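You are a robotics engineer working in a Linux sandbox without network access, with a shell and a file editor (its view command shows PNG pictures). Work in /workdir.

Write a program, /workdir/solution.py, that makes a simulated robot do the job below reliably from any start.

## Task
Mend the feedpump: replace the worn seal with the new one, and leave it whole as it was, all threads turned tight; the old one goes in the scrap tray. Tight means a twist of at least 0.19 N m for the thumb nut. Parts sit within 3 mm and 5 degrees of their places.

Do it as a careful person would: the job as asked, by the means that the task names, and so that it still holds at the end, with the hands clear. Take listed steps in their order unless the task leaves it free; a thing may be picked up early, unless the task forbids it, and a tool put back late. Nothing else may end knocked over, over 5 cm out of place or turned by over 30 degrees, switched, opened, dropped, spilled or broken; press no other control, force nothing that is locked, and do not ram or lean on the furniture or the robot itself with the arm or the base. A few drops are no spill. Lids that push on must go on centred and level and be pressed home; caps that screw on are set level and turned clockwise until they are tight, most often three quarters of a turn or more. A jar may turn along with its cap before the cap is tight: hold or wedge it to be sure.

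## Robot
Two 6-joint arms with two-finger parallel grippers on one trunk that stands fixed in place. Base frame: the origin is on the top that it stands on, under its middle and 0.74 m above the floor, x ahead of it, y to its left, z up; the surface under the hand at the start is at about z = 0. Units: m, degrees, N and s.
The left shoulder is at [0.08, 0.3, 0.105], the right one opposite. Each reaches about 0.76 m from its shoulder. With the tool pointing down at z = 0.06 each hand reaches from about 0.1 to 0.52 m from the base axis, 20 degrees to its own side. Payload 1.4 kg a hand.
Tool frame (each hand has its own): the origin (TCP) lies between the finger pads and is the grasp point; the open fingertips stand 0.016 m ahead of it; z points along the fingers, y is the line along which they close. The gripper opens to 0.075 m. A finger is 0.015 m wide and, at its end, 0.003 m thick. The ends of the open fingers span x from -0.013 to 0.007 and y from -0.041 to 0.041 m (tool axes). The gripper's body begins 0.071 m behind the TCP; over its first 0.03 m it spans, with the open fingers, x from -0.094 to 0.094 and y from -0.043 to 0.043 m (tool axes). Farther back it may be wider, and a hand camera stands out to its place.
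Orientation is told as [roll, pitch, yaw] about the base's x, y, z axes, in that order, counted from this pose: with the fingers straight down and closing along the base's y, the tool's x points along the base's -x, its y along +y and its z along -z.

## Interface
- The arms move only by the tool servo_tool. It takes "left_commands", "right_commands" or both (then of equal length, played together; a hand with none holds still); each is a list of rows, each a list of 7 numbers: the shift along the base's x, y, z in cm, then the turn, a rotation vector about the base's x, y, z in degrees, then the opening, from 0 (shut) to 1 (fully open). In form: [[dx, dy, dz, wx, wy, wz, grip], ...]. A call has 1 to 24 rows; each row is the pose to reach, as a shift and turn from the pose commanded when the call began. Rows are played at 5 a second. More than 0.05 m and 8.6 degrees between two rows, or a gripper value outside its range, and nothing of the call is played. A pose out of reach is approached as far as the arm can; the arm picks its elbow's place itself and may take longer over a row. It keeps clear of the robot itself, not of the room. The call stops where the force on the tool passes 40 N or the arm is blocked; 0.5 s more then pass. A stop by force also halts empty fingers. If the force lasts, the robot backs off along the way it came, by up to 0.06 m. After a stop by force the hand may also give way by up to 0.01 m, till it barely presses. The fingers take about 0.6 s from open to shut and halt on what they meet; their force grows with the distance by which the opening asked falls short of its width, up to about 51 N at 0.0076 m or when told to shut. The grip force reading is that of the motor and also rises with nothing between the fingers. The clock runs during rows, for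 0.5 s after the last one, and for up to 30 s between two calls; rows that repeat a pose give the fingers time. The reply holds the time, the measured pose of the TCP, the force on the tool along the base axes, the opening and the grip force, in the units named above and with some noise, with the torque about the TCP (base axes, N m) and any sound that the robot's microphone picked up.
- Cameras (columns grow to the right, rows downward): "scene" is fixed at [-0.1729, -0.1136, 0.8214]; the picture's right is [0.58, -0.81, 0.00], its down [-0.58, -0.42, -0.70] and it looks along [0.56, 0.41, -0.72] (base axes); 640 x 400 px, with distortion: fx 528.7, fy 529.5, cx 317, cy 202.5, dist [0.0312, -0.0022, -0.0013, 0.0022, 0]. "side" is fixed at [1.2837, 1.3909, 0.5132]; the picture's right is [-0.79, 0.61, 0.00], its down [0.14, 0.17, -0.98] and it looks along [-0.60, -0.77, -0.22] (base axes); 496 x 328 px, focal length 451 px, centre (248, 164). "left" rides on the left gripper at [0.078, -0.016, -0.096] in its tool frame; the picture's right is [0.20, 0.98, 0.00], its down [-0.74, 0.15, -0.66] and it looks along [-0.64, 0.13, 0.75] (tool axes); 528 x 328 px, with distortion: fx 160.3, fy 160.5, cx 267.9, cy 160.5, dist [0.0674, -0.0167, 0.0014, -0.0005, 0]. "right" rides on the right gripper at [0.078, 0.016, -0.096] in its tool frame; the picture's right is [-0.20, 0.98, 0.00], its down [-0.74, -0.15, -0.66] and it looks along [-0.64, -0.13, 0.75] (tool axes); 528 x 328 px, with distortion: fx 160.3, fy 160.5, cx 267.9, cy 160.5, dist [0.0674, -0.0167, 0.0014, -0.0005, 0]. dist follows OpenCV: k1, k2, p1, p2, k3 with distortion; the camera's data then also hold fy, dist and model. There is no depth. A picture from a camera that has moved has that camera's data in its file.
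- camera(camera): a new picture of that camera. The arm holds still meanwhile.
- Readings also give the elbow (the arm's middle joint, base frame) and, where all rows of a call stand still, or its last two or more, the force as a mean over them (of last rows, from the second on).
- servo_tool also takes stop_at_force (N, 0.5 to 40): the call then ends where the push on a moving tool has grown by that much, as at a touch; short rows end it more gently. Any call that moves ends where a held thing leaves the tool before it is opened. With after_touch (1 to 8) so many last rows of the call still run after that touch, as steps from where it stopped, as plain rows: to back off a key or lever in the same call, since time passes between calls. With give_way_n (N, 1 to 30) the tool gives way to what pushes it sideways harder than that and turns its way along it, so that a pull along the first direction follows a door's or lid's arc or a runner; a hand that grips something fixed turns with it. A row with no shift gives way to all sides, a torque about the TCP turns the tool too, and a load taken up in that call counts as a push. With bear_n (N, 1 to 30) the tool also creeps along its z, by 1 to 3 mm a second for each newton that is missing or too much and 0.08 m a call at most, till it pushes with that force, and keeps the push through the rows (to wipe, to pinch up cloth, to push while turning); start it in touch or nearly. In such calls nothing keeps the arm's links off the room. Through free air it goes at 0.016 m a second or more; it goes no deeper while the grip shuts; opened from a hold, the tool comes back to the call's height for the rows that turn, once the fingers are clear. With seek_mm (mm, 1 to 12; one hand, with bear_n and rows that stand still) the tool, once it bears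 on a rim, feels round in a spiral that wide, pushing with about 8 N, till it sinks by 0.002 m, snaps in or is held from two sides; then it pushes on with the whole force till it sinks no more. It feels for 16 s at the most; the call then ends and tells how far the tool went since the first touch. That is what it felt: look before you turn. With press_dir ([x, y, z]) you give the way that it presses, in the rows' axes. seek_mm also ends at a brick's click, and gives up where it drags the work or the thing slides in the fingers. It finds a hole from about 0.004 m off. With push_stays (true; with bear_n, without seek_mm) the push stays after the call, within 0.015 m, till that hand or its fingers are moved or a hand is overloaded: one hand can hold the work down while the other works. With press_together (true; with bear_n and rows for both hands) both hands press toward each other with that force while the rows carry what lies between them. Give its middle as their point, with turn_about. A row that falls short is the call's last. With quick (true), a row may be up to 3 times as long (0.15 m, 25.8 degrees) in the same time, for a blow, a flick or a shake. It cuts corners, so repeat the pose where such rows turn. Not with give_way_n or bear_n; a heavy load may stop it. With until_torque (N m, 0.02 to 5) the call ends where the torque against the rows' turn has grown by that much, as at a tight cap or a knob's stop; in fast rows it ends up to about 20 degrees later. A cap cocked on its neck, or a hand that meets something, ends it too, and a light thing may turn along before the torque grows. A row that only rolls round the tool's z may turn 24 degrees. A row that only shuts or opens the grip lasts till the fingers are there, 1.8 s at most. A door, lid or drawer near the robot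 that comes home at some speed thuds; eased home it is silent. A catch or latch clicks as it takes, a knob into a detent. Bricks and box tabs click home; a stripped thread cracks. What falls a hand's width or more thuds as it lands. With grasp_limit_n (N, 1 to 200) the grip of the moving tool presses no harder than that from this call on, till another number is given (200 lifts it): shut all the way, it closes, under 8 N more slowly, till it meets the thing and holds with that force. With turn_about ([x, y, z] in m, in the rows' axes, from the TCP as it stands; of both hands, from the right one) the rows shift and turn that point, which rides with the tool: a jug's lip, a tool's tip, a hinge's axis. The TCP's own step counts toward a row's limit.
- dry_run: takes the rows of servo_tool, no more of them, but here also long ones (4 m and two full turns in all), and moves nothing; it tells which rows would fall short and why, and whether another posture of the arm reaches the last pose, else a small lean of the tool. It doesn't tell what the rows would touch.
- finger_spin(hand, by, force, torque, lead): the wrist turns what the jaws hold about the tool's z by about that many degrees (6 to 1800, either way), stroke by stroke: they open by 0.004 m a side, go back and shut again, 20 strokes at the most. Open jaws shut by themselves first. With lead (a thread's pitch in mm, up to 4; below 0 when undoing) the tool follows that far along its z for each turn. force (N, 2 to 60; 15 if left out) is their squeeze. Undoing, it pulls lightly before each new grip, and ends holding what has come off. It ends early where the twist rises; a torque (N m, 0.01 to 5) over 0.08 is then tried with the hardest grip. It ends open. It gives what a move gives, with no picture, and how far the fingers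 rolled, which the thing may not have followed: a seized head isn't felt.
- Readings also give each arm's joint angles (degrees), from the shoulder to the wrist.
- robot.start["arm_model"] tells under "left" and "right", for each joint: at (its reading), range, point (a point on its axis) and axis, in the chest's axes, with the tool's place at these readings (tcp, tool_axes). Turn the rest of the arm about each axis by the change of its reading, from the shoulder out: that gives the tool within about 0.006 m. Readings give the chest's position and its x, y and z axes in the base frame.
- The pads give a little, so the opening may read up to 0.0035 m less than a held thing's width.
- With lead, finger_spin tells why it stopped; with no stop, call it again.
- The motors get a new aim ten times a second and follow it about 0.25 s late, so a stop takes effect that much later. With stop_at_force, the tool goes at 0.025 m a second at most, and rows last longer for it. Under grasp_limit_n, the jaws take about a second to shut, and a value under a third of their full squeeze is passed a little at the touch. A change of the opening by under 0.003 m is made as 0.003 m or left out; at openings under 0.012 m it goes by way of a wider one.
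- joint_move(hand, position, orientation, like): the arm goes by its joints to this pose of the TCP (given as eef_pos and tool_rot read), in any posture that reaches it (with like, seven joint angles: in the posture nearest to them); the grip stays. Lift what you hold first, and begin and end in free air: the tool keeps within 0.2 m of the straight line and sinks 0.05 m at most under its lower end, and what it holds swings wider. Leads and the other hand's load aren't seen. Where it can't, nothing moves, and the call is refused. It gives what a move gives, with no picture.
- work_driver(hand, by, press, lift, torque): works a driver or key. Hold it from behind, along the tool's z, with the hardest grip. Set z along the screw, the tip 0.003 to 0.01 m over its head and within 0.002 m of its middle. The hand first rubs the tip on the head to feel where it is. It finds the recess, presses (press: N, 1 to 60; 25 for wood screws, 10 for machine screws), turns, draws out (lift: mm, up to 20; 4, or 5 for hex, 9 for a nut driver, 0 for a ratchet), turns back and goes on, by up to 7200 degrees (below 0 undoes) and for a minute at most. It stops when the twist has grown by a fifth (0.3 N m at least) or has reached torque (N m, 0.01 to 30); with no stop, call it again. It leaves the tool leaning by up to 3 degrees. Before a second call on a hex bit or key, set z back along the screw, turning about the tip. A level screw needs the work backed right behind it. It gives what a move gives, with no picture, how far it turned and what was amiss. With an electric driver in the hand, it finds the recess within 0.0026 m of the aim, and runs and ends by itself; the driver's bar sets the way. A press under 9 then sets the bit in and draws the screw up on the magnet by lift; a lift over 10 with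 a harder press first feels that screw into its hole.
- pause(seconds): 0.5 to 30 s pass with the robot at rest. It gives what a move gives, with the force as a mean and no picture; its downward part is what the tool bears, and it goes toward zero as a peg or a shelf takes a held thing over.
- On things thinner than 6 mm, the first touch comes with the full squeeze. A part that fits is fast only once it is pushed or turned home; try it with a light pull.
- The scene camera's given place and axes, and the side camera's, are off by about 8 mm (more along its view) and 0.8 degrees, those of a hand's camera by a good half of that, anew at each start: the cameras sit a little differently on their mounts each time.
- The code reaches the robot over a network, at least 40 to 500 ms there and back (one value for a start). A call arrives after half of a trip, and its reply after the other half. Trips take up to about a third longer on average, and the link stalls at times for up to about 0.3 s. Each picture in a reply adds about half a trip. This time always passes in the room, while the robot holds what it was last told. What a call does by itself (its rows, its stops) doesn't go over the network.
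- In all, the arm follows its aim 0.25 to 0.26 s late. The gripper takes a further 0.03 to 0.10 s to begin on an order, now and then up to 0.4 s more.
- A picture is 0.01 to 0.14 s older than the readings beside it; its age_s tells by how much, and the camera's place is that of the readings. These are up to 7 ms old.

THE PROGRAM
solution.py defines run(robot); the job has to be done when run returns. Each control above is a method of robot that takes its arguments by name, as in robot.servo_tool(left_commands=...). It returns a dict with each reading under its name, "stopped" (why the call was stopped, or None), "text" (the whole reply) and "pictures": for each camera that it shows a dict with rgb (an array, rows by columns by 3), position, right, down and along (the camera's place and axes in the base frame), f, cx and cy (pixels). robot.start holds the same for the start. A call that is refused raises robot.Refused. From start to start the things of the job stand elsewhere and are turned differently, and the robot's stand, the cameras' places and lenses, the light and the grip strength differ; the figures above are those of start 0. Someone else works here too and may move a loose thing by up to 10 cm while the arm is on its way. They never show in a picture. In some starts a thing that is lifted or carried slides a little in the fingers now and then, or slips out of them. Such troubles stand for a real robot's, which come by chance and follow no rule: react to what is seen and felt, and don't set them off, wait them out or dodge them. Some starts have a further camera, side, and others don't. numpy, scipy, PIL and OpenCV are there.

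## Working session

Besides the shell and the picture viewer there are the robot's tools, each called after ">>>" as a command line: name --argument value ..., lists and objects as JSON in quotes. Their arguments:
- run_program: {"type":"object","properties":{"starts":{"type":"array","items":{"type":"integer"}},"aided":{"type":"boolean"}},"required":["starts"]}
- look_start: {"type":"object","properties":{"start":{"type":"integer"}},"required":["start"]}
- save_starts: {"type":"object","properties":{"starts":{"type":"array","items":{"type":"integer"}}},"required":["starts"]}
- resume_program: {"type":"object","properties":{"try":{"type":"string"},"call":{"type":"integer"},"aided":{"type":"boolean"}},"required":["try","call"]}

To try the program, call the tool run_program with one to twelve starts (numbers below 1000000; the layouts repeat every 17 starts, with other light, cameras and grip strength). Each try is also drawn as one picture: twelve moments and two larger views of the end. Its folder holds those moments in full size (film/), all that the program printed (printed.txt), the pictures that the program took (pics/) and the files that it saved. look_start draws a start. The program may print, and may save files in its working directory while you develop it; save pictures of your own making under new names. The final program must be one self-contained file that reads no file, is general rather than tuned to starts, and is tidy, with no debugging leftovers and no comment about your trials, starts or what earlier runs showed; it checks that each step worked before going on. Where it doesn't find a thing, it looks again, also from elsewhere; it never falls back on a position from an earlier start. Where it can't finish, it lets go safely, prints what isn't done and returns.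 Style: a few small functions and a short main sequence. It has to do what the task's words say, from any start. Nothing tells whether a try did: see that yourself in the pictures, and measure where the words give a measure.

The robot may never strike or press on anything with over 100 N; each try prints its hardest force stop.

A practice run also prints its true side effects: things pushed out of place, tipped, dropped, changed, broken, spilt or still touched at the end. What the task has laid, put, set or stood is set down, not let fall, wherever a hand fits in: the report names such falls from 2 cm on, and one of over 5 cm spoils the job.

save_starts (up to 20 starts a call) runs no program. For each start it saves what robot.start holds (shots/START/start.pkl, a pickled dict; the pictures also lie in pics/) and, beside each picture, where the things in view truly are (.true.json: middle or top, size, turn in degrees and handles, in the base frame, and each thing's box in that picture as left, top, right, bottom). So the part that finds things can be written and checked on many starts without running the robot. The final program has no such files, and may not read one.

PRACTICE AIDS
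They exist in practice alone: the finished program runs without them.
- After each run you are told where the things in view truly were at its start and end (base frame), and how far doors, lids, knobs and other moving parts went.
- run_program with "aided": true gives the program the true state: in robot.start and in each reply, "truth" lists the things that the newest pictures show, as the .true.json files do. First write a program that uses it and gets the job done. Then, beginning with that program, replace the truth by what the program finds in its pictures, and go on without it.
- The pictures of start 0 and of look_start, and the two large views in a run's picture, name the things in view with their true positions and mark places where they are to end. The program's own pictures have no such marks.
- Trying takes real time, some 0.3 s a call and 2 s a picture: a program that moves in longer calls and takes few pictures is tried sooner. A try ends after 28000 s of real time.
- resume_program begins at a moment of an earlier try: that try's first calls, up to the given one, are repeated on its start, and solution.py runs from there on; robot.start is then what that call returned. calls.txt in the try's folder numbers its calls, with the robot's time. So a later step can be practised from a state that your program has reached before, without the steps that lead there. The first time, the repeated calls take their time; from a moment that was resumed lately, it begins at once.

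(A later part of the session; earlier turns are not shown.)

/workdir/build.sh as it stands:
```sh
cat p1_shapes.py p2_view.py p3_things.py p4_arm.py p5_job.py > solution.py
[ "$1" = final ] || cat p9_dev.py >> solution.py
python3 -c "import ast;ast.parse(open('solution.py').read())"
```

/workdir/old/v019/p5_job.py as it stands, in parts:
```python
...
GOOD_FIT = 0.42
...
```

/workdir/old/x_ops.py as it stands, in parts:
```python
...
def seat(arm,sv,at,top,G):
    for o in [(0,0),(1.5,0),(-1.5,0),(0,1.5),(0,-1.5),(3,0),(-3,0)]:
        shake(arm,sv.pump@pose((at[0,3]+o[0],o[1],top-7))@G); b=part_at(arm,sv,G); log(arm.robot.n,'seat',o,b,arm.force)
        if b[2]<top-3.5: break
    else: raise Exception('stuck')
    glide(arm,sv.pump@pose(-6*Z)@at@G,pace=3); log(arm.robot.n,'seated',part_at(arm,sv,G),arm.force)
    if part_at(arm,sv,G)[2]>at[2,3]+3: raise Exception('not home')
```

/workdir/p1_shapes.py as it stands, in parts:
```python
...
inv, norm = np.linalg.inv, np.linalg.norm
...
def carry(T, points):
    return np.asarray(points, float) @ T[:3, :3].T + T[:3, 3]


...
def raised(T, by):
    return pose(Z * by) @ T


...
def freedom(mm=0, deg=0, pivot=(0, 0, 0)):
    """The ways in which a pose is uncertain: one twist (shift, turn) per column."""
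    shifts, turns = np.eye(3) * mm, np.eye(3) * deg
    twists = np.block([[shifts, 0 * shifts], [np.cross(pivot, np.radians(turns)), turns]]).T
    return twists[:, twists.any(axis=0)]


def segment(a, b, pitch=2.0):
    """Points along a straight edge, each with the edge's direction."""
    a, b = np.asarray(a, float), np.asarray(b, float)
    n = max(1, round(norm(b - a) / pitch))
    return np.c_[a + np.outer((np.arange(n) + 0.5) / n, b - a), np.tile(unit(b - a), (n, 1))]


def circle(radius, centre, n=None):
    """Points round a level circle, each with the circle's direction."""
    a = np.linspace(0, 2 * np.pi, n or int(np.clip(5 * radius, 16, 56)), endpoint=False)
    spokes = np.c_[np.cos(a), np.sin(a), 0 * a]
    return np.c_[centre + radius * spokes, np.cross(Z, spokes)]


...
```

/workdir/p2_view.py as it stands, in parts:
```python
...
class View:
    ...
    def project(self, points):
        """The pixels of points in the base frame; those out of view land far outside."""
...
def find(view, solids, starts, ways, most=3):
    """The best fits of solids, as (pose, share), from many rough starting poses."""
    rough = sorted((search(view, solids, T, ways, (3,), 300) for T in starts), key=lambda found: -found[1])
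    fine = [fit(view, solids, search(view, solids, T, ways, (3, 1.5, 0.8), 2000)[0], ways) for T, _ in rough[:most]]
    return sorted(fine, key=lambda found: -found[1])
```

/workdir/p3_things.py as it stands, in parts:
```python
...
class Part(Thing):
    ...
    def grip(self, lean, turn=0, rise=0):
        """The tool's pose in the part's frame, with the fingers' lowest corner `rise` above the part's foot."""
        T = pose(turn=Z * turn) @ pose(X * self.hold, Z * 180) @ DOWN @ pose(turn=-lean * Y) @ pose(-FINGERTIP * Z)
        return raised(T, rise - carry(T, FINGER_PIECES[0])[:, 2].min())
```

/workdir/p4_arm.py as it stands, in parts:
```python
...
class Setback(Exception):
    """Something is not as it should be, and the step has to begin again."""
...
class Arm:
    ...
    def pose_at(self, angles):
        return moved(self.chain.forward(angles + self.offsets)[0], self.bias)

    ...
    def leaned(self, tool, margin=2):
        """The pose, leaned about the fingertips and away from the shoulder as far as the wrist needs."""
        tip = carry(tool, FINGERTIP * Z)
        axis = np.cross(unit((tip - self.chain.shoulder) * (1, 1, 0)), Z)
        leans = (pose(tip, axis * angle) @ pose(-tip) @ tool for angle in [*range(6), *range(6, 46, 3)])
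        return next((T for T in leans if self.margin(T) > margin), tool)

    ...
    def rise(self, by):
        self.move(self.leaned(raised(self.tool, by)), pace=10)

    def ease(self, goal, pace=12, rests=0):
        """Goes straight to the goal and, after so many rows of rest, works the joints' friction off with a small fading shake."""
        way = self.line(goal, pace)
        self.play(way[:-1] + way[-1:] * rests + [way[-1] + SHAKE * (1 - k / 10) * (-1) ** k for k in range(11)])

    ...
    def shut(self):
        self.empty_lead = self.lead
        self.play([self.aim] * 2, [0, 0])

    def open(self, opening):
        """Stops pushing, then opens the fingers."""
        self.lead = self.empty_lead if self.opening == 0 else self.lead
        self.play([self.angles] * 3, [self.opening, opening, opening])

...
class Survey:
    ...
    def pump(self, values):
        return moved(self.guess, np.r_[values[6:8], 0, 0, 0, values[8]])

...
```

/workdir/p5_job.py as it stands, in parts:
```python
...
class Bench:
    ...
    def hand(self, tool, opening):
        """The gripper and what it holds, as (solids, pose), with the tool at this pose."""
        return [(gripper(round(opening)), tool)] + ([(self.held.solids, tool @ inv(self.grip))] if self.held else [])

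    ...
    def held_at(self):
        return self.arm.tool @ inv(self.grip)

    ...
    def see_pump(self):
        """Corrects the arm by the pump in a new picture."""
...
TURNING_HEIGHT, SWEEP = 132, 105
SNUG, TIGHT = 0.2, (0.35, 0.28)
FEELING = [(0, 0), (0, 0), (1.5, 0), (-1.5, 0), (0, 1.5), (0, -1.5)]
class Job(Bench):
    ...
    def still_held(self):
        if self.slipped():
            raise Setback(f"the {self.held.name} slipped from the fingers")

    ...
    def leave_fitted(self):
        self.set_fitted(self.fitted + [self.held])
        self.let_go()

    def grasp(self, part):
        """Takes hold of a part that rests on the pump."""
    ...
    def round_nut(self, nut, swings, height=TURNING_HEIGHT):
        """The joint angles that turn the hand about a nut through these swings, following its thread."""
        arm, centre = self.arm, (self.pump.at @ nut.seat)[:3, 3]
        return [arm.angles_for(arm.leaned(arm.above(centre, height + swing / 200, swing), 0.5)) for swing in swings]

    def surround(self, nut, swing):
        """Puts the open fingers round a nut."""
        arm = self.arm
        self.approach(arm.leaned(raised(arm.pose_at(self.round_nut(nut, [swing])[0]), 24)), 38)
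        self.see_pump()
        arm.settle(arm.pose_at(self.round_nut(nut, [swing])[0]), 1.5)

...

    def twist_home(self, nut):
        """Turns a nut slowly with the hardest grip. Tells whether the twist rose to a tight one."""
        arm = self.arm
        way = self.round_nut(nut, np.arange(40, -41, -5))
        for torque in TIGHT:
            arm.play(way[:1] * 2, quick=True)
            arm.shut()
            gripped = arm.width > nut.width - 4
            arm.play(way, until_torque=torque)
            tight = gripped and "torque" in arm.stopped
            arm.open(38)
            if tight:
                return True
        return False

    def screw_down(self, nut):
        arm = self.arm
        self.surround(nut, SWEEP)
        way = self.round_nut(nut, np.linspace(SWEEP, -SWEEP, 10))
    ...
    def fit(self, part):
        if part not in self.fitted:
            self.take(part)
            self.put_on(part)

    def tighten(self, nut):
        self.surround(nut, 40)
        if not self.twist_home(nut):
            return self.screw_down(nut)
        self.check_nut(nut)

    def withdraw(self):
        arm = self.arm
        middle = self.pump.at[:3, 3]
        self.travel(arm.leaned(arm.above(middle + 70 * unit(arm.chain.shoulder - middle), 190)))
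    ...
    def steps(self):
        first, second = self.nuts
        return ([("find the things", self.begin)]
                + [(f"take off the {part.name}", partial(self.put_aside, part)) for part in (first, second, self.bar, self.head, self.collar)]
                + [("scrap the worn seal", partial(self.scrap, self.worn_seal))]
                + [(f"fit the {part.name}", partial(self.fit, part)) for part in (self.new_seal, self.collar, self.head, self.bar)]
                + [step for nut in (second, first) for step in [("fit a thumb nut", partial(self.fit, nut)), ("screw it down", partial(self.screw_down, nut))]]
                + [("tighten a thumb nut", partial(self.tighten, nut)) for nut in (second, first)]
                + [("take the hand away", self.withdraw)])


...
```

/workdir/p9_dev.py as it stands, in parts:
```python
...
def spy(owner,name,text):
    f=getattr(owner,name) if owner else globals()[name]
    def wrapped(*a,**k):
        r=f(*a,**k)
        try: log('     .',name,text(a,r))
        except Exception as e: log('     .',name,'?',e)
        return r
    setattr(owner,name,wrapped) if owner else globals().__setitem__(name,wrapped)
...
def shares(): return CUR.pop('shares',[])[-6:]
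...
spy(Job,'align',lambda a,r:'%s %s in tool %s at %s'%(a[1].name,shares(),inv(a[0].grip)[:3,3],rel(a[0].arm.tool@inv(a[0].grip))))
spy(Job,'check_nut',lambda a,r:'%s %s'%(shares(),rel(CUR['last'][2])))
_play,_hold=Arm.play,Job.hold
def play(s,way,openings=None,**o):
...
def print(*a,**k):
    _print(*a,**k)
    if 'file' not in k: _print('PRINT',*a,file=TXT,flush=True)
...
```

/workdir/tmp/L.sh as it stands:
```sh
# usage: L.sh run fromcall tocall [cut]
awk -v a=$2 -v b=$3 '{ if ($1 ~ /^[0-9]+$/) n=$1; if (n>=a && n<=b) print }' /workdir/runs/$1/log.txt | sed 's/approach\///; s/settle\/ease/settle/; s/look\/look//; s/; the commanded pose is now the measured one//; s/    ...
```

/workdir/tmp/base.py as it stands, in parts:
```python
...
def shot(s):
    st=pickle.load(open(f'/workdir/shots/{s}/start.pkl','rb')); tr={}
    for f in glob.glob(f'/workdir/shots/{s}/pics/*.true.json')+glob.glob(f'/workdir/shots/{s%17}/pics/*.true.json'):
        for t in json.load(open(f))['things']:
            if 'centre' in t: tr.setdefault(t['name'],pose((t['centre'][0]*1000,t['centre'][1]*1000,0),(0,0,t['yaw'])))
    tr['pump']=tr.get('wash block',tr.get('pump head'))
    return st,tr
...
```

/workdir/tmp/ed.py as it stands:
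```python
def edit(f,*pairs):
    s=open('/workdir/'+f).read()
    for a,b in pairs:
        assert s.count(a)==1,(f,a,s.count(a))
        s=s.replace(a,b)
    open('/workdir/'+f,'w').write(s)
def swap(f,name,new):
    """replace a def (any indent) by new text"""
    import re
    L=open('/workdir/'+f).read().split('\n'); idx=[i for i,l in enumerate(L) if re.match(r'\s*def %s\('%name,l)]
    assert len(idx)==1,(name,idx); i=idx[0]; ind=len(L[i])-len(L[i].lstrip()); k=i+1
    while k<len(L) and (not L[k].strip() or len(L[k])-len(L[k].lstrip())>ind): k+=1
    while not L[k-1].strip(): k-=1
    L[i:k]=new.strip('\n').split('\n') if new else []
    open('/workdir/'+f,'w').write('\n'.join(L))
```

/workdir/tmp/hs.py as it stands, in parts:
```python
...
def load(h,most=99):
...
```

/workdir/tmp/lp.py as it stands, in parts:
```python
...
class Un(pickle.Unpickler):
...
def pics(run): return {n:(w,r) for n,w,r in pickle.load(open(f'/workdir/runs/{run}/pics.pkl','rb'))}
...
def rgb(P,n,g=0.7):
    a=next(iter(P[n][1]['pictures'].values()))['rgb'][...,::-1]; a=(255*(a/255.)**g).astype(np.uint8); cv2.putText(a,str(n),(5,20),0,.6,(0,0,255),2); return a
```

```bash
cd /workdir && grep -h "screw_down" runs/025_start0/log.txt runs/027_start108/log.txt runs/028_start108/log.txt | head -90 | sed 's/; the commanded pose is now the measured one//; s/   */ /g' | cut -c1-220
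```

```text
274 t824 screw_down/surround/approach/travel [-27.3 0.4 159.2][ -0.2 0.2 -120.5] F [3 1 1] w37.7 g0 
275 t826 screw_down/surround/approach/settle/ease [-28.3 0. 155.1][ 0.3 0.1 -120.7] F [-1 0 -1] w37.7 g0 
276 PIC screw_down/surround/see_pump/look/look | TRUTH thumb nut [-28.3 -0. 123. 55. 0. ] [-142.1 -41.7 7. 37. 0. ]
277 t832 screw_down/surround/settle/ease [-27.4 0.5 131.9][ 0.2 -0.2 -121.2] F [0 0 0] w37.7 g0 
278 t835 screw_down [-27.2 2.2 131.7][ 0.3 -1.1 29.9] F [ 4 -2 3] w24.7 g32 
279 t838 screw_down [-27.5 1.7 132. ][ 0.3 0.3 -121.3] F [6 0 2] w37.7 g0 
280 t841 screw_down [-29.1 1.1 131.3][-0. -0.9 29.9] F [2 1 1] w24.7 g33 
281 t844 screw_down [-27.6 -0. 132.6][ 0.7 0.3 -121.3] F [5 0 2] w37.7 g0 
282 t848 screw_down [-28.6 1. 132. ][ 0.5 -0.9 29.8] F [ 6 -1 3] w25.0 g32 
283 t851 screw_down [-26.9 0.8 132. ][ 0.6 0.2 -121.5] F [5 0 2] w38.0 g0 
284 t854 screw_down [-28.5 1.7 131.5][ 0.2 -0.8 29.9] F [6 0 3] w25.0 g32 
285 t857 screw_down [-27.1 0.8 132.4][ 0.3 0.3 -121.4] F [4 0 2] w38.0 g0 
286 t861 screw_down [-28.2 1.8 131.5][ 0.1 -0.8 29.8] F [3 0 1] w25.0 g33 
287 t864 screw_down [-26.8 1.2 131.4][ 0.4 0.2 -121.3] F [5 1 2] w38.0 g0 
288 t868 screw_down [-28.8 1.7 131. ][-0. -0.8 30. ] F [ 1 -2 0] w25.0 g33 
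289 t871 screw_down [-27.2 0.9 132.1][ 0.3 0.4 -121.4] F [ 5 -1 1] w38.0 g0 
290 t874 screw_down [-29. 0.8 131.4][-0. -0.9 30.2] F [2 0 0] w25.0 g33 
291 t877 screw_down [-27.5 0.4 132.3][ 0.2 0.2 -121.6] F [3 0 1] w38.0 g0 
292 t881 screw_down [-28.2 1.8 131.4][ 0.3 -0.8 29.9] F [6 0 3] w24.7 g32 
293 t884 screw_down [-27.4 1.3 132.3][ 0.5 0.2 -121.4] F [4 0 2] w37.7 g0 
294 t887 screw_down [-28.9 1.5 131.4][ 0.5 -0.6 29.7] F [ 5 -1 3] w24.4 g32 
295 t890 screw_down [-27.2 0.4 131.5][ 0.4 0.2 -121.4] F [3 0 0] w38.5 g0 
296 t894 screw_down [-28.5 1.8 131.2][ 0.1 -0.9 30.1] F [ 5 -1 3] w24.2 g31 
297 t897 screw_down [-27.1 1.6 132.6][ 0.5 0.3 -121.7] F [4 0 2] w38.2 g0 
298 t900 screw_down [-28.8 1.3 133.8][ -0.6 -1.5 134.7] F [1 0 1] w24.2 g31 stopped in row 8 (left hand): the torque grew by the amount asked ['stopped in row 8 (left hand): the torque grew by the amount asked; the comma
299 t901 screw_down/open [-28.7 1.2 133.8][ -0.6 -1.5 134.7] F [1 1 0] w38.2 g0 
300 t903 screw_down/twist_home [-27.3 2.5 128.3][ 0. 0.7 174.2] F [3 0 1] w38.2 g0 
301 t904 screw_down/twist_home/shut [-26.7 1.7 128. ][ 0.3 0.8 175. ] F [3 0 1] w25.7 g54 
302 t905 screw_down/twist_home [-26.1 2.5 127.8][ 0.5 1. 176. ] F [-1 1 0] w25.2 g56 stopped in row 4 (left hand): the torque grew by the amount asked ['stopped in row 4 (left hand): the torque grew by the amount asked; 
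303 t907 screw_down/twist_home/open [-26.1 2.2 127.9][ 0.4 1. 175.5] F [-1 -1 0] w38.2 g0 
304 t908 screw_down/check_nut/rise/move [-26.9 1.1 145.6][ -0.5 -0. 174.8] F [-3 0 -2] w38.2 g0 
305 PIC screw_down/check_nut/see_pump/look/look | TRUTH clamp bar [ -1.4 -0. 106. -1. 0. ]; thumb nut [-28.3 -0. 117. 32. 0. ] [-142.1 -41.7 7. 37. 0. ]
327 t968 screw_down/surround/approach/travel [ 34. 1.3 159.2][ -0.3 -0.1 -137.5] F [2 1 2] w38.5 g0 
328 t969 screw_down/surround/approach/travel [ 26.9 2.8 158.9][ -0.2 -0. -129.5] F [1 0 2] w38.5 g0 
329 t972 screw_down/surround/approach/settle/ease [ 27. 1.3 157.8][ 0.2 -0.1 -128.9] F [1 0 0] w38.5 g0 
330 t974 screw_down/surround/approach/settle/ease [ 27.5 -0.7 156.2][ 0.2 -0.2 -128.3] F [ 0 0 -1] w38.5 g0 
331 PIC screw_down/surround/see_pump/look/look | TRUTH thumb nut [ 27.6 0.7 123. -82. 0. ] [-28.3 -0. 117. 32. 0. ]
332 t980 screw_down/surround/settle/ease [ 28.2 0.2 132.1][ -0. -0.1 -128.7] F [-1 0 0] w38.5 g0 
333 t983 screw_down [ 28.6 1.9 131.5][ 0.3 -1. 22.1] F [ 3 -2 6] w24.2 g31 
334 t986 screw_down [ 28.8 2.1 132.5][ 0.4 0.4 -129.3] F [ 0 -1 0] w38.2 g0 
335 t989 screw_down [ 26.6 0.8 131.7][ 0.2 -0.7 21.9] F [ 4 -4 2] w24.4 g32 
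336 t992 screw_down [ 29. 1.3 132.7][ 0.5 0.3 -129.3] F [3 0 2] w38.5 g0 
337 t996 screw_down [ 27. 0.9 130.9][ 0.3 -0.8 22.1] F [2 0 0] w24.4 g32 
338 t999 screw_down [ 28.8 1.5 132.1][ 0.4 0.4 -129.2] F [5 0 2] w38.5 g0 
339 t1003 screw_down [ 27.5 1.3 131.2][ 0.4 -0.8 22.1] F [ 4 -1 2] w24.4 g32 
340 t1006 screw_down [ 29.1 2.2 132.2][ 0.4 0.4 -129.2] F [ 2 -1 0] w38.5 g0 
341 t1009 screw_down [ 27.6 1.1 131.8][ 0.3 -0.8 21.7] F [ 6 -1 3] w24.4 g32 
342 t1012 screw_down [ 29.3 0.9 133. ][ 0.6 0.5 -129.3] F [ 4 -1 1] w38.5 g0 
343 t1016 screw_down [ 26.8 0.6 131.4][ 0.2 -0.8 22. ] F [-1 -1 0] w24.4 g32 
344 t1019 screw_down [ 28.9 2.1 132.8][ 0.4 0.3 -129.5] F [ 2 -1 1] w38.5 g0 
345 t1022 screw_down [ 27.3 0.8 131.6][ 0.3 -0.7 22. ] F [0 0 0] w24.4 g32 
346 t1025 screw_down [ 28.9 1.5 132. ][ 0.2 0.4 -129.3] F [ 3 -1 2] w38.5 g0 
347 t1029 screw_down [ 27.7 1. 131.3][ 0.2 -0.7 22.2] F [-2 0 1] w24.4 g32 
348 t1032 screw_down [ 28.9 1.7 132.2][ 0.5 0.4 -129.2] F [ 4 -1 2] w38.5 g0 
349 t1035 screw_down [ 26.9 1.1 131.5][ 0.4 -0.7 21.9] F [4 0 4] w24.4 g32 
350 t1038 screw_down [ 29.2 1.2 132.3][ 0.4 0.3 -129.2] F [4 1 2] w38.5 g0 
351 t1042 screw_down [ 27.4 0.8 131.5][ 0.3 -0.8 21.9] F [-2 -1 1] w24.4 g33 
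352 t1045 screw_down [ 28.9 2. 132. ][ 0.5 0.5 -129.4] F [4 0 2] w38.5 g0 
353 t1048 screw_down [ 27.8 1.2 134.3][ -1. -1.1 146.3] F [1 0 1] w24.2 g31 stopped in row 7 (left hand): the torque grew by the amount asked ['stopped in row 7 (left hand): the torque grew by the amount asked; the comma
354 t1050 screw_down/open [ 28. 1.2 134.3][ -1. -1.1 146.4] F [ 1 -1 0] w38.2 g0 
355 t1051 screw_down/twist_home [ 29.7 3.6 129.8][ -0.2 0.2 166.7] F [ 2 -1 1] w38.2 g0 
356 t1052 screw_down/twist_home/shut [ 29.3 0.7 130.1][ 0.3 0.4 166.6] F [ 1 -1 0] w24.7 g55 
357 t1054 screw_down/twist_home [ 30.1 1. 129.9][ -0.2 0.3 156.8] F [1 0 0] w24.7 g55 stopped in row 5 (left hand): the torque grew by the amount asked ['stopped in row 5 (left hand): the torque grew by the amount asked;
358 t1056 screw_down/twist_home/open [ 30. 1. 129.9][ -0.2 0.3 156.8] F [0 0 1] w37.7 g0 
359 t1057 screw_down/check_nut/rise/move [ 31.4 -0. 153.9][ -0.3 0.2 156.7] F [-6 1 -3] w37.7 g0 
360 PIC screw_down/check_nut/see_pump/look/look | TRUTH clamp bar [ -0.7 0.7 106. -1. 0. ]; thumb nut [ 27.6 0.7 117. -117. 0. ] [-28.3 -0. 117. 32. 0. ]grep: runs/028_start108/log.txt: No such file or directory
```

```bash
cd /workdir && grep -h "unscrew" runs/027_start108/log.txt | head -60 | sed 's/; the commanded pose is now the measured one//; s/   */ /g' | cut -c1-200
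```

```text
16 t95 free/unscrew/surround/approach/travel [ 25.3 -13.5 153.4][-0.5 -0.1 38. ] F [1 0 1] w38.0 g0 
17 t96 free/unscrew/surround/approach/travel [ 27. 0.8 153.3][-0.5 -0.2 22. ] F [2 0 0] w38.0 g0 
18 t99 free/unscrew/surround/approach/settle/ease [ 28.3 0.4 153.6][-0.2 -0.1 21.4] F [0 0 1] w38.0 g0 
19 PIC free/unscrew/surround/see_pump/look/look 
20 t105 free/unscrew/surround/settle/ease [ 28.3 -0.8 131.8][-0.2 0.1 21.2] F [0 0 1] w38.0 g0 
21 t110 free/unscrew [ 26.2 0.1 131.1][-0.2 -0. 21.9] F [ 4 -2 2] w38.5 g0 
22 t116 free/unscrew [ 26.4 0.6 131.7][-0.2 -0.2 22.1] F [ 4 -2 3] w37.7 g0 
23 t121 free/unscrew [ 27. 0. 131.4][-0.3 -0.1 22. ] F [-1 0 -1] w37.7 g0 
24 t127 free/unscrew [ 27. 0.5 131.5][-0.3 -0.1 22. ] F [0 0 1] w37.7 g0 
25 t132 free/unscrew [ 26. 0.2 132. ][-0.2 -0.2 21.9] F [ 3 -1 1] w37.7 g0 
26 t138 free/unscrew [ 26.7 0.6 131.5][-0.2 -0.3 22.1] F [4 0 2] w38.0 g0 
27 t144 free/unscrew [ 26.1 0.4 131.5][-0.1 -0.3 22.1] F [ 5 -2 2] w38.0 g0 
28 t149 free/unscrew [ 26.5 -0.3 131.4][-0.2 -0.2 21.9] F [4 0 2] w38.0 g0 
29 t155 free/unscrew [ 26.8 0.8 131.2][-0.3 -0.2 22. ] F [ 5 -2 2] w37.7 g0 
30 t161 free/unscrew [ 25.8 -0.4 130.9][-0.4 -0.1 22. ] F [ 4 -1 1] w37.7 g0 
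31 t166 free/unscrew [ 27.1 -0.2 131.1][-0.4 -0.2 22.2] F [5 0 2] w37.7 g0 
32 t172 free/unscrew [ 26.2 0.5 131.7][-0.2 -0.2 22. ] F [ 4 -1 1] w37.7 g0 
33 t174 free/unscrew/grasp/approach/travel/move [ 27.2 -1. 163.3][-0.1 -0.1 22. ] F [-1 1 -3] w37.7 g0 
34 t175 free/unscrew/grasp/approach/travel [ 26.4 0.5 159.1][-0.2 -0.2 15.6] F [ 4 -2 2] w37.7 g0 
35 t178 free/unscrew/grasp/approach/settle/ease [ 27.5 0.6 160.4][ 0.3 -0. 15.1] F [ 0 0 -1] w37.7 g0 
36 PIC free/unscrew/grasp/see_pump/look/look | TRUTH thumb nut [ 26.9 -0. 123. -24. 0. ] [-28.3 -0. 117. 0. 0. ]
37 t184 free/unscrew/grasp/settle/ease [ 28.2 -0.7 137.5][-0.2 0.1 14.8] F [-1 0 0] w37.7 g0 
38 t185 free/unscrew/grasp/hold/hold/shut [ 27.4 1.2 137.8][ 0.4 0. 15. ] F [-1 0 0] w24.4 g55 
39 t188 free/unscrew/ease [ 28.8 0.9 148. ][ 0.1 -0.2 14.9] F [ 0 1 -1] w24.4 g55 
47 t209 free/unscrew/surround/approach/travel/move [-142.3 -38. 138.5][ 2.5 -0.4 75.1] F [-3 0 -3] w38.5 g0 
48 t212 free/unscrew/surround/approach/travel [-31.2 -0.5 154.6][-0.3 -0.1 30. ] F [4 0 2] w38.5 g0 
49 t214 free/unscrew/surround/approach/settle/ease [-28.7 1.2 156.1][ 0.2 -0.1 29.2] F [3 0 2] w38.5 g0 
50 PIC free/unscrew/surround/see_pump/look/look | TRUTH thumb nut [-28.3 -0. 117. 0. 0. ] [-142.1 -41.7 7. 37. 0. ]
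51 t220 free/unscrew/surround/settle/ease [-27.2 -1.4 130.6][-0.3 0. 28.9] F [-1 0 -1] w38.5 g0 
52 t223 free/unscrew/surround/settle/ease [-28.3 0.1 132.9][ 0.2 -0.1 29.1] F [0 0 0] w38.5 g0 
53 t229 free/unscrew [-28.5 -0.4 130.1][-0.7 0.1 29.6] F [1 0 1] w38.0 g0 
54 t234 free/unscrew [-28.6 -0.5 128.7][-1. -0.1 29.5] F [ 4 -1 1] w38.0 g0 
55 t240 free/unscrew [-28.5 -0.2 129.1][-0.6 -0.2 29.6] F [ 5 -1 2] w37.7 g0 
56 t246 free/unscrew [-28.3 0.3 129.4][-0.6 -0.2 29.5] F [-1 1 0] w38.5 g0 
57 t251 free/unscrew [-29.1 -0.2 129.8][-0.6 0. 29.6] F [4 0 2] w38.5 g0 
58 t257 free/unscrew [-29.3 -0.2 129.9][-0.5 -0.1 29.6] F [ 5 -1 2] w38.5 g0 
59 t262 free/unscrew [-28.5 0.3 129.7][-0.6 -0.2 29.7] F [2 0 0] w38.5 g0 
60 t268 free/unscrew [-29.6 -1.2 129.4][-0.7 0.1 29.6] F [ 5 -1 2] w38.5 g0 
61 t273 free/unscrew [-28.8 0.3 129.4][-0.9 -0.2 29.7] F [ 4 -1 2] w37.7 g0 
62 t279 free/unscrew [-29. 0.1 129.3][-0.5 0.1 29.4] F [2 0 1] w37.7 g0 
63 t284 free/unscrew [-29.4 1. 129.5][-0.7 -0.1 29.5] F [5 0 2] w37.7 g0 
64 t290 free/unscrew [-29.3 -0. 129.9][-0.6 0.1 29.7] F [ 5 -1 2] w37.7 g0 
65 t293 free/unscrew/grasp/approach/travel/move [-28.5 -0.5 164.6][-0.1 0.1 29.5] F [-5 2 -3] w37.7 g0 
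66 t294 free/unscrew/grasp/approach/travel [-29.1 0.2 162.7][ 0.2 0.2 29.9] F [1 0 2] w37.7 g0 
67 t297 free/unscrew/grasp/approach/settle/ease [-27.9 0.6 159.7][-0.1 0. 29.7] F [ 0 1 -1] w37.7 g0 
68 PIC free/unscrew/grasp/see_pump/look/look | TRUTH clamp bar [ -0.7 -0.7 107. 0. 0. ]; thumb nut [-28.3 -0. 123. -22. 0. ] [-142.1 -41.7 7. 37. 0. ]
69 t303 free/unscrew/grasp/settle/ease [-28.4 0. 136.9][-0.1 0.1 29.9] F [1 0 0] w37.7 g0 
70 t304 free/unscrew/grasp/hold/hold/shut [-29.4 1.4 137. ][ 0.3 0.1 29.9] F [ 0 -1 0] w24.4 g55 
71 t307 free/unscrew/ease [-27.1 -0.5 147.3][-0.1 -0.3 30.1] F [ 0 0 -1] w24.4 g55 
```

```bash
cd /workdir/tmp && cat > e44.py <<'EOF'
from ed import *
f='p5_job.py'
swap(f,'unscrew','''
    def spin(self, nut, sense, torques):
        """Turns a nut fast, up or down, one stroke for each of the torques, till the twist passes one of them."""
        arm = self.arm
        self.surround(nut, -sense * SWEEP)
        way = self.round_nut(nut, sense * np.linspace(-SWEEP, SWEEP, 10))
        for torque in torques:
            arm.play(way[:1] + way, [38] + [20] * 10, quick=True, until_torque=torque)
            if arm.stopped:
                arm.open(38)
                break
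            arm.play(way[-1:] + way[::-1], [38] * 11, quick=True)
        arm.rise(24)

    def comes_off(self, nut):
        """Pulls lightly at a nut. Keeps hold of it if it follows."""
        arm = self.arm
        self.grasp(nut)
        arm.ease(arm.leaned(raised(arm.pose_at(arm.aim), 11)), pace=6)
        self.still_held()
        if self.held_at()[2, 3] < nut.seat[2, 3] + 5:
            self.leave_fitted()
        return self.held is nut

    def unscrew(self, nut):
        """Turns a nut up till it comes off, and ends holding it."""
        for _ in range(6):
            if nut in self.fitted:
                self.spin(nut, 1, [LOOSENING] + [SNUG] * 14)
            if self.comes_off(nut):
                return
        raise Setback("a thumb nut does not come off")
''')
swap(f,'twist_home','''
    def twist_home(self, nut):
        """Turns a nut down slowly with the hardest grip. Tells whether the twist rose to a tight one."""
        arm = self.arm
        self.surround(nut, 40)
        way = self.round_nut(nut, np.arange(40, -41, -5))
        for torque in TIGHT:
            arm.play(way[:1] * 2, quick=True)
            arm.shut()
            gripped = arm.width > nut.width - 4
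            arm.play(way, until_torque=torque)
            stopped = arm.stopped
            arm.open(38)
            if stopped:
                break
        arm.rise(24)
        return gripped and "torque" in stopped
''')
swap(f,'screw_down','')
swap(f,'check_nut','''
    def stands_proud(self, nut):
        """Tells by a picture whether there is a gap between a nut and the bar."""
        view = self.see_pump()
        view.screens = self.hand(self.arm.tool, self.arm.width)
        home = self.pump.at @ nut.home
        at, share = find(view, nut.solids[:1], [raised(home, 3)], freedom((0.3, 0.3, 3)))[0]
        return share > GOOD_FIT and (at - home)[2, 3] > 3
''')
swap(f,'tighten','''
    def tighten(self, nut):
        self.fit(nut)
        for _ in range(6):
            if self.twist_home(nut) and not self.stands_proud(nut):
                return
            self.spin(nut, -1, [SNUG] * 16)
        raise Setback("a thumb nut does not get tight")
''')
edit(f,('''                + [step for nut in (second, first) for step in [("fit a thumb nut", partial(self.fit, nut)), ("screw it down", partial(self.screw_down, nut))]]
                + [("tighten a thumb nut", partial(self.tighten, nut)) for nut in (second, first)]
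''','''                + [("screw on a thumb nut", partial(self.tighten, nut)) for nut in (second, first)]
                + [("tighten a thumb nut again", partial(self.tighten, nut)) for nut in (second, first)]
'''),('SNUG, TIGHT = 0.2, (0.35, 0.28)','SNUG, TIGHT, LOOSENING = 0.2, (0.35, 0.28), 1.0'))
s=open('/workdir/'+f).read().replace('\n\n\n    def ','\n\n    def '); open('/workdir/'+f,'w').write(s)
edit('p9_dev.py',("spy(Job,'check_nut',lambda a,r:'%s %s'%(shares(),","spy(Job,'stands_proud',lambda a,r:'%s %s %s'%(r,shares(),"))
EOF
python3 e44.py && cd .. && sh build.sh && cat tmp/l1.py tmp/base.py tmp/lp.py; python3 - <<'EOF'
import json,glob
f=sorted(glob.glob('/workdir/shots/*/pics/*scene*.true.json'))[0]; print(f); d=json.load(open(f)); 
for t in (d if isinstance(d,list) else d.get('things',d)):
    print(str(t)[:260])
EOF
```

```text
exec(open('/workdir/tmp/base.py').read())
TENT=[Solid([(x,y,z) for x in (-210,210) for y,z in ((-96.5,0),(96.5,0),(0,265))])]
c=TENT[0].corners
E=np.vstack([segment(c[a],c[b],6) for a,b in ((0,1),(0,2),(1,2),(3,4),(3,5),(4,5),(0,3),(1,4),(2,5))])
ims=[]
for s in range(17):
    st,tr=shot(s); q=inv(tr['pump'])@tr['leaflet']; print(s,q[:2,3].round(),np.degrees(np.arctan2(q[1,0],q[0,0])).round(),carry(q,c[[0,3]])[:,:2].round().tolist())
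    if s in (0,5,8,10,13,15):
        v=View(st['pictures']['scene']); a=v.rgb[...,::-1].astype(np.uint8).copy()
        for p in v.project(carry(tr['leaflet'],E[:,:3])): cv2.circle(a,(int(p[0]),int(p[1])),1,(0,0,255),-1)
        ims.append(a[:,160:])
cv2.imwrite('o.png',np.vstack([np.hstack(ims[:3]),np.hstack(ims[3:])]))
import sys; sys.path.insert(0,'/workdir')
import os
for _f in ('p1_shapes','p2_view','p3_things','p4_arm','p5_job'):
    if os.path.exists('/workdir/'+_f+'.py'): exec(open('/workdir/'+_f+'.py').read())
import pickle,glob,json,time
from mont import mont,plot
np.set_printoptions(precision=2, suppress=True, linewidth=200)
def shot(s):
    st=pickle.load(open(f'/workdir/shots/{s}/start.pkl','rb')); tr={}
    for f in glob.glob(f'/workdir/shots/{s}/pics/*.true.json')+glob.glob(f'/workdir/shots/{s%17}/pics/*.true.json'):
        for t in json.load(open(f))['things']:
            if 'centre' in t: tr.setdefault(t['name'],pose((t['centre'][0]*1000,t['centre'][1]*1000,0),(0,0,t['yaw'])))
    tr['pump']=tr.get('wash block',tr.get('pump head'))
    return st,tr
def draw(v,items,s=5,box=None,half=80,g=0.7):
    pts=[v.project(carry(T,e[:,:3])) for e,T in items]
    if box is None:
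        c=np.vstack(pts); c=(c.min(0)+c.max(0))/2
    else: c=np.array(box)
    o=np.clip((c-half).astype(int),0,v.size-2*half)
    a=v.rgb[o[1]:o[1]+2*half,o[0]:o[0]+2*half,::-1]; a=(255*(a/255.)**g).astype(np.uint8)
    a=cv2.resize(a,None,fx=s,fy=s,interpolation=cv2.INTER_CUBIC)
    for p,col in zip(pts,[(0,0,255),(0,255,0),(255,0,0),(0,255,255),(255,0,255)]*3):
        for q in (p-o+.5)*s-.5: cv2.circle(a,(int(q[0]*16),int(q[1]*16)),14,col,-1,cv2.LINE_AA,4)
    return a
exec(open('/workdir/tmp/base.py').read())
class Un(pickle.Unpickler):
    def persistent_load(s,k): return RB if k=='robot' else globals()[k]
class R: pass
RB=R()
def state(run,k): return Un(open(f'/workdir/runs/{run}/state{k}.pkl','rb')).load()[0]
def pics(run): return {n:(w,r) for n,w,r in pickle.load(open(f'/workdir/runs/{run}/pics.pkl','rb'))}
def view(j,P,n):
    RB.camera=lambda camera:P[n][1]
    return j.look()
def rgb(P,n,g=0.7):
    a=next(iter(P[n][1]['pictures'].values()))['rgb'][...,::-1]; a=(255*(a/255.)**g).astype(np.uint8); cv2.putText(a,str(n),(5,20),0,.6,(0,0,255),2); return a
/workdir/shots/0/pics/000_scene.true.json
{'name': 'wash block', 'centre': [0.392, 0.272, 0.054], 'size': [0.078, 0.04, 0.016], 'yaw': -135.0, 'tilt': 0, 'foot_top_z': [0.046, 0.062], 'box': [302, 211, 330, 247]}
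{'name': 'new seal', 'centre': [0.455, 0.177, 0.005], 'size': [0.021, 0.021, 0.01], 'yaw': 20.0, 'tilt': 0, 'foot_top_z': [0.0, 0.01], 'box': [368, 241, 379, 252]}
{'name': 'pump head', 'centre': [0.392, 0.272, 0.082], 'size': [0.078, 0.062, 0.04], 'yaw': -135.0, 'tilt': 0, 'foot_top_z': [0.062, 0.102], 'box': [300, 197, 333, 241]}
{'name': 'clamp bar', 'centre': [0.392, 0.272, 0.107], 'size': [0.078, 0.026, 0.009], 'yaw': -135.0, 'tilt': 0, 'foot_top_z': [0.102, 0.111], 'box': [306, 195, 328, 226]}
{'name': 'thumb nut', 'centre': [0.412, 0.292, 0.117], 'size': [0.026, 0.026, 0.013], 'yaw': -135.0, 'tilt': 0, 'foot_top_z': [0.111, 0.124], 'box': [306, 186, 321, 200]}
{'name': 'thumb nut', 'centre': [0.373, 0.252, 0.117], 'size': [0.026, 0.026, 0.013], 'yaw': -135.0, 'tilt': 0, 'foot_top_z': [0.111, 0.124], 'box': [312, 207, 327, 222]}
{'name': 'pmp scrap', 'top': [0.251, 0.131, 0.004], 'size': [0.104, 0.104], 'yaw': -135.0}
{'name': 'scrap tray', 'centre': [0.251, 0.131, 0.013], 'size': [0.11, 0.11, 0.025], 'yaw': -135.0, 'tilt': 0, 'foot_top_z': [0.0, 0.025], 'box': [300, 296, 375, 366]}
{'name': 'leaflet', 'centre': [0.572, -0.001, 0.133], 'size': [0.42, 0.193, 0.265], 'yaw': -152.0, 'tilt': 0, 'foot_top_z': [0.0, 0.265], 'box': [429, 78, 588, 353]}
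```

```bash
cd /workdir/tmp && cat > l2.py <<'EOF'
exec(open('/workdir/tmp/lp.py').read())
c=np.array([(x,y,z) for x in (-210,210) for y,z in ((-96.5,0),(96.5,0),(37.5,265))])
E=np.vstack([segment(c[a],c[b],8) for a,b in ((0,2),(3,5),(0,3),(2,5))])
ims=[]
for s,ns in ((27,(0,2,4)),(17,(0,2,5)),(32,(0,2,4))):
    run='029_start%d'%s; P=pics(run); j=Un(open(f'/workdir/runs/{run}/cycle1.pkl','rb')).load()[0]
    st,tr=shot(s%17); L=j.pump.at@inv(tr['pump'])@tr['leaflet']
    keys=[n for n in P if 'measure_pump' in P[n][0]]
    for k in ns:
        v=view(j,P,keys[k]); a=rgb(P,keys[k]).copy()
        for p in v.project(carry(L,E[:,:3])): cv2.circle(a,(int(p[0]),int(p[1])),1,(0,0,255),-1)
        ims.append(a)
cv2.imwrite('o.png',np.vstack([np.hstack(ims[k:k+3]) for k in (0,3,6)]))
EOF
python3 l2.py
```

```text
(no output)
```

View /workdir/tmp/o.png

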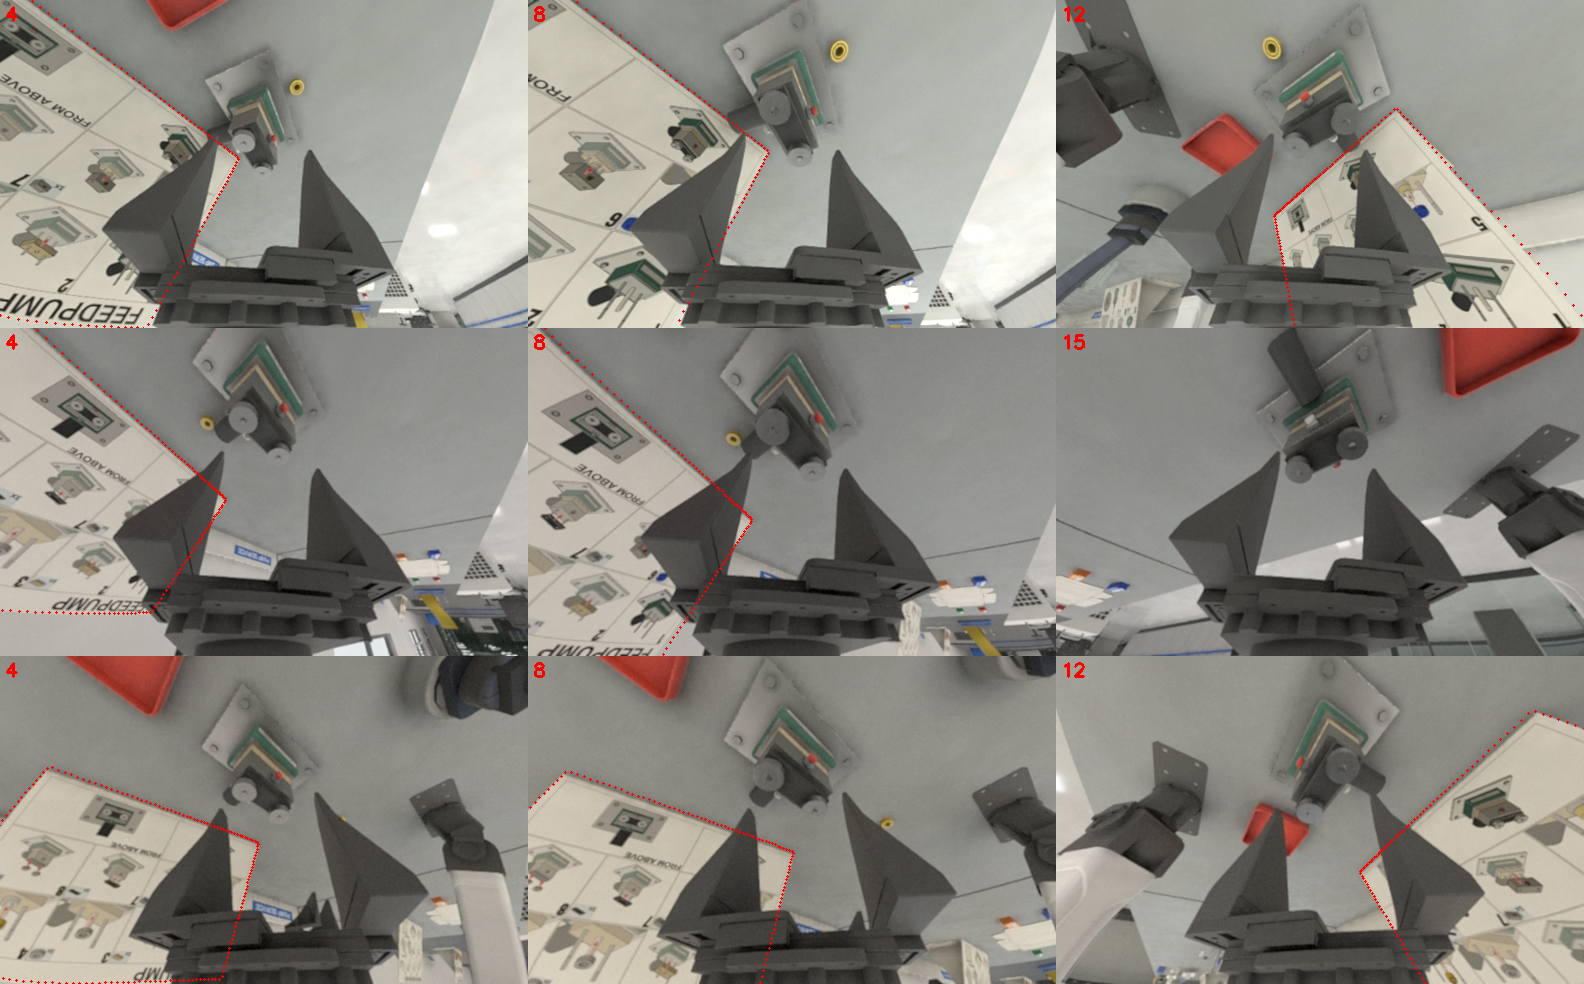

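```bash
cd /workdir && for r in 024_start10 025_start10 027_start112 029_start27; do echo $r; grep -o "^[0-9]* PIC [^|]*|.*leaflet \[[^]]*\]" runs/$r/log.txt | sed 's/| TRUTH.*leaflet/ /; s/look\/look//' | head -8; done; ls -d runs/*/pics.pkl | wc -l; df -h . | tail -1
```

```text
024_start10
2 PIC <module>/experiment/begin/find_mount/look   [ 80.6 247.5 133.   19.    0. ]
025_start10
2 PIC begin/find_mount/look   [ 80.6 247.5 133.   19.    0. ]
027_start112
2 PIC begin/find_mount/look   [ 81.3 246.8 133.   19.    0. ]
029_start27
2 PIC begin/find_mount/look   [ 81.3 246.8 133.   19.    0. ]
121 PIC recover/retrieve/put_right/look_at/   [ 60.1 272.2 133.   13.    0. ]
136 PIC recover/retrieve/put_right/look_at/   [ 55.9 296.3 133.    9.    0. ]
160 PIC recover/retrieve/put_right/look_at/   [ 61.5 335.9 133.    1.    0. ]
184 PIC recover/retrieve/put_right/look_at/   [ 77.1 372.6 133.   -7.    0. ]
188 PIC recover/retrieve/put_right/look_at/hunt/lookouts/   [ 65.1 356.4 133.  -12.    0. ]
231 PIC free/unscrew/surround/see_pump/   [ 64.3 355.7 133.  -12.    0. ]
105
/dev/vda        252G  7.6G   74G  10% /
```

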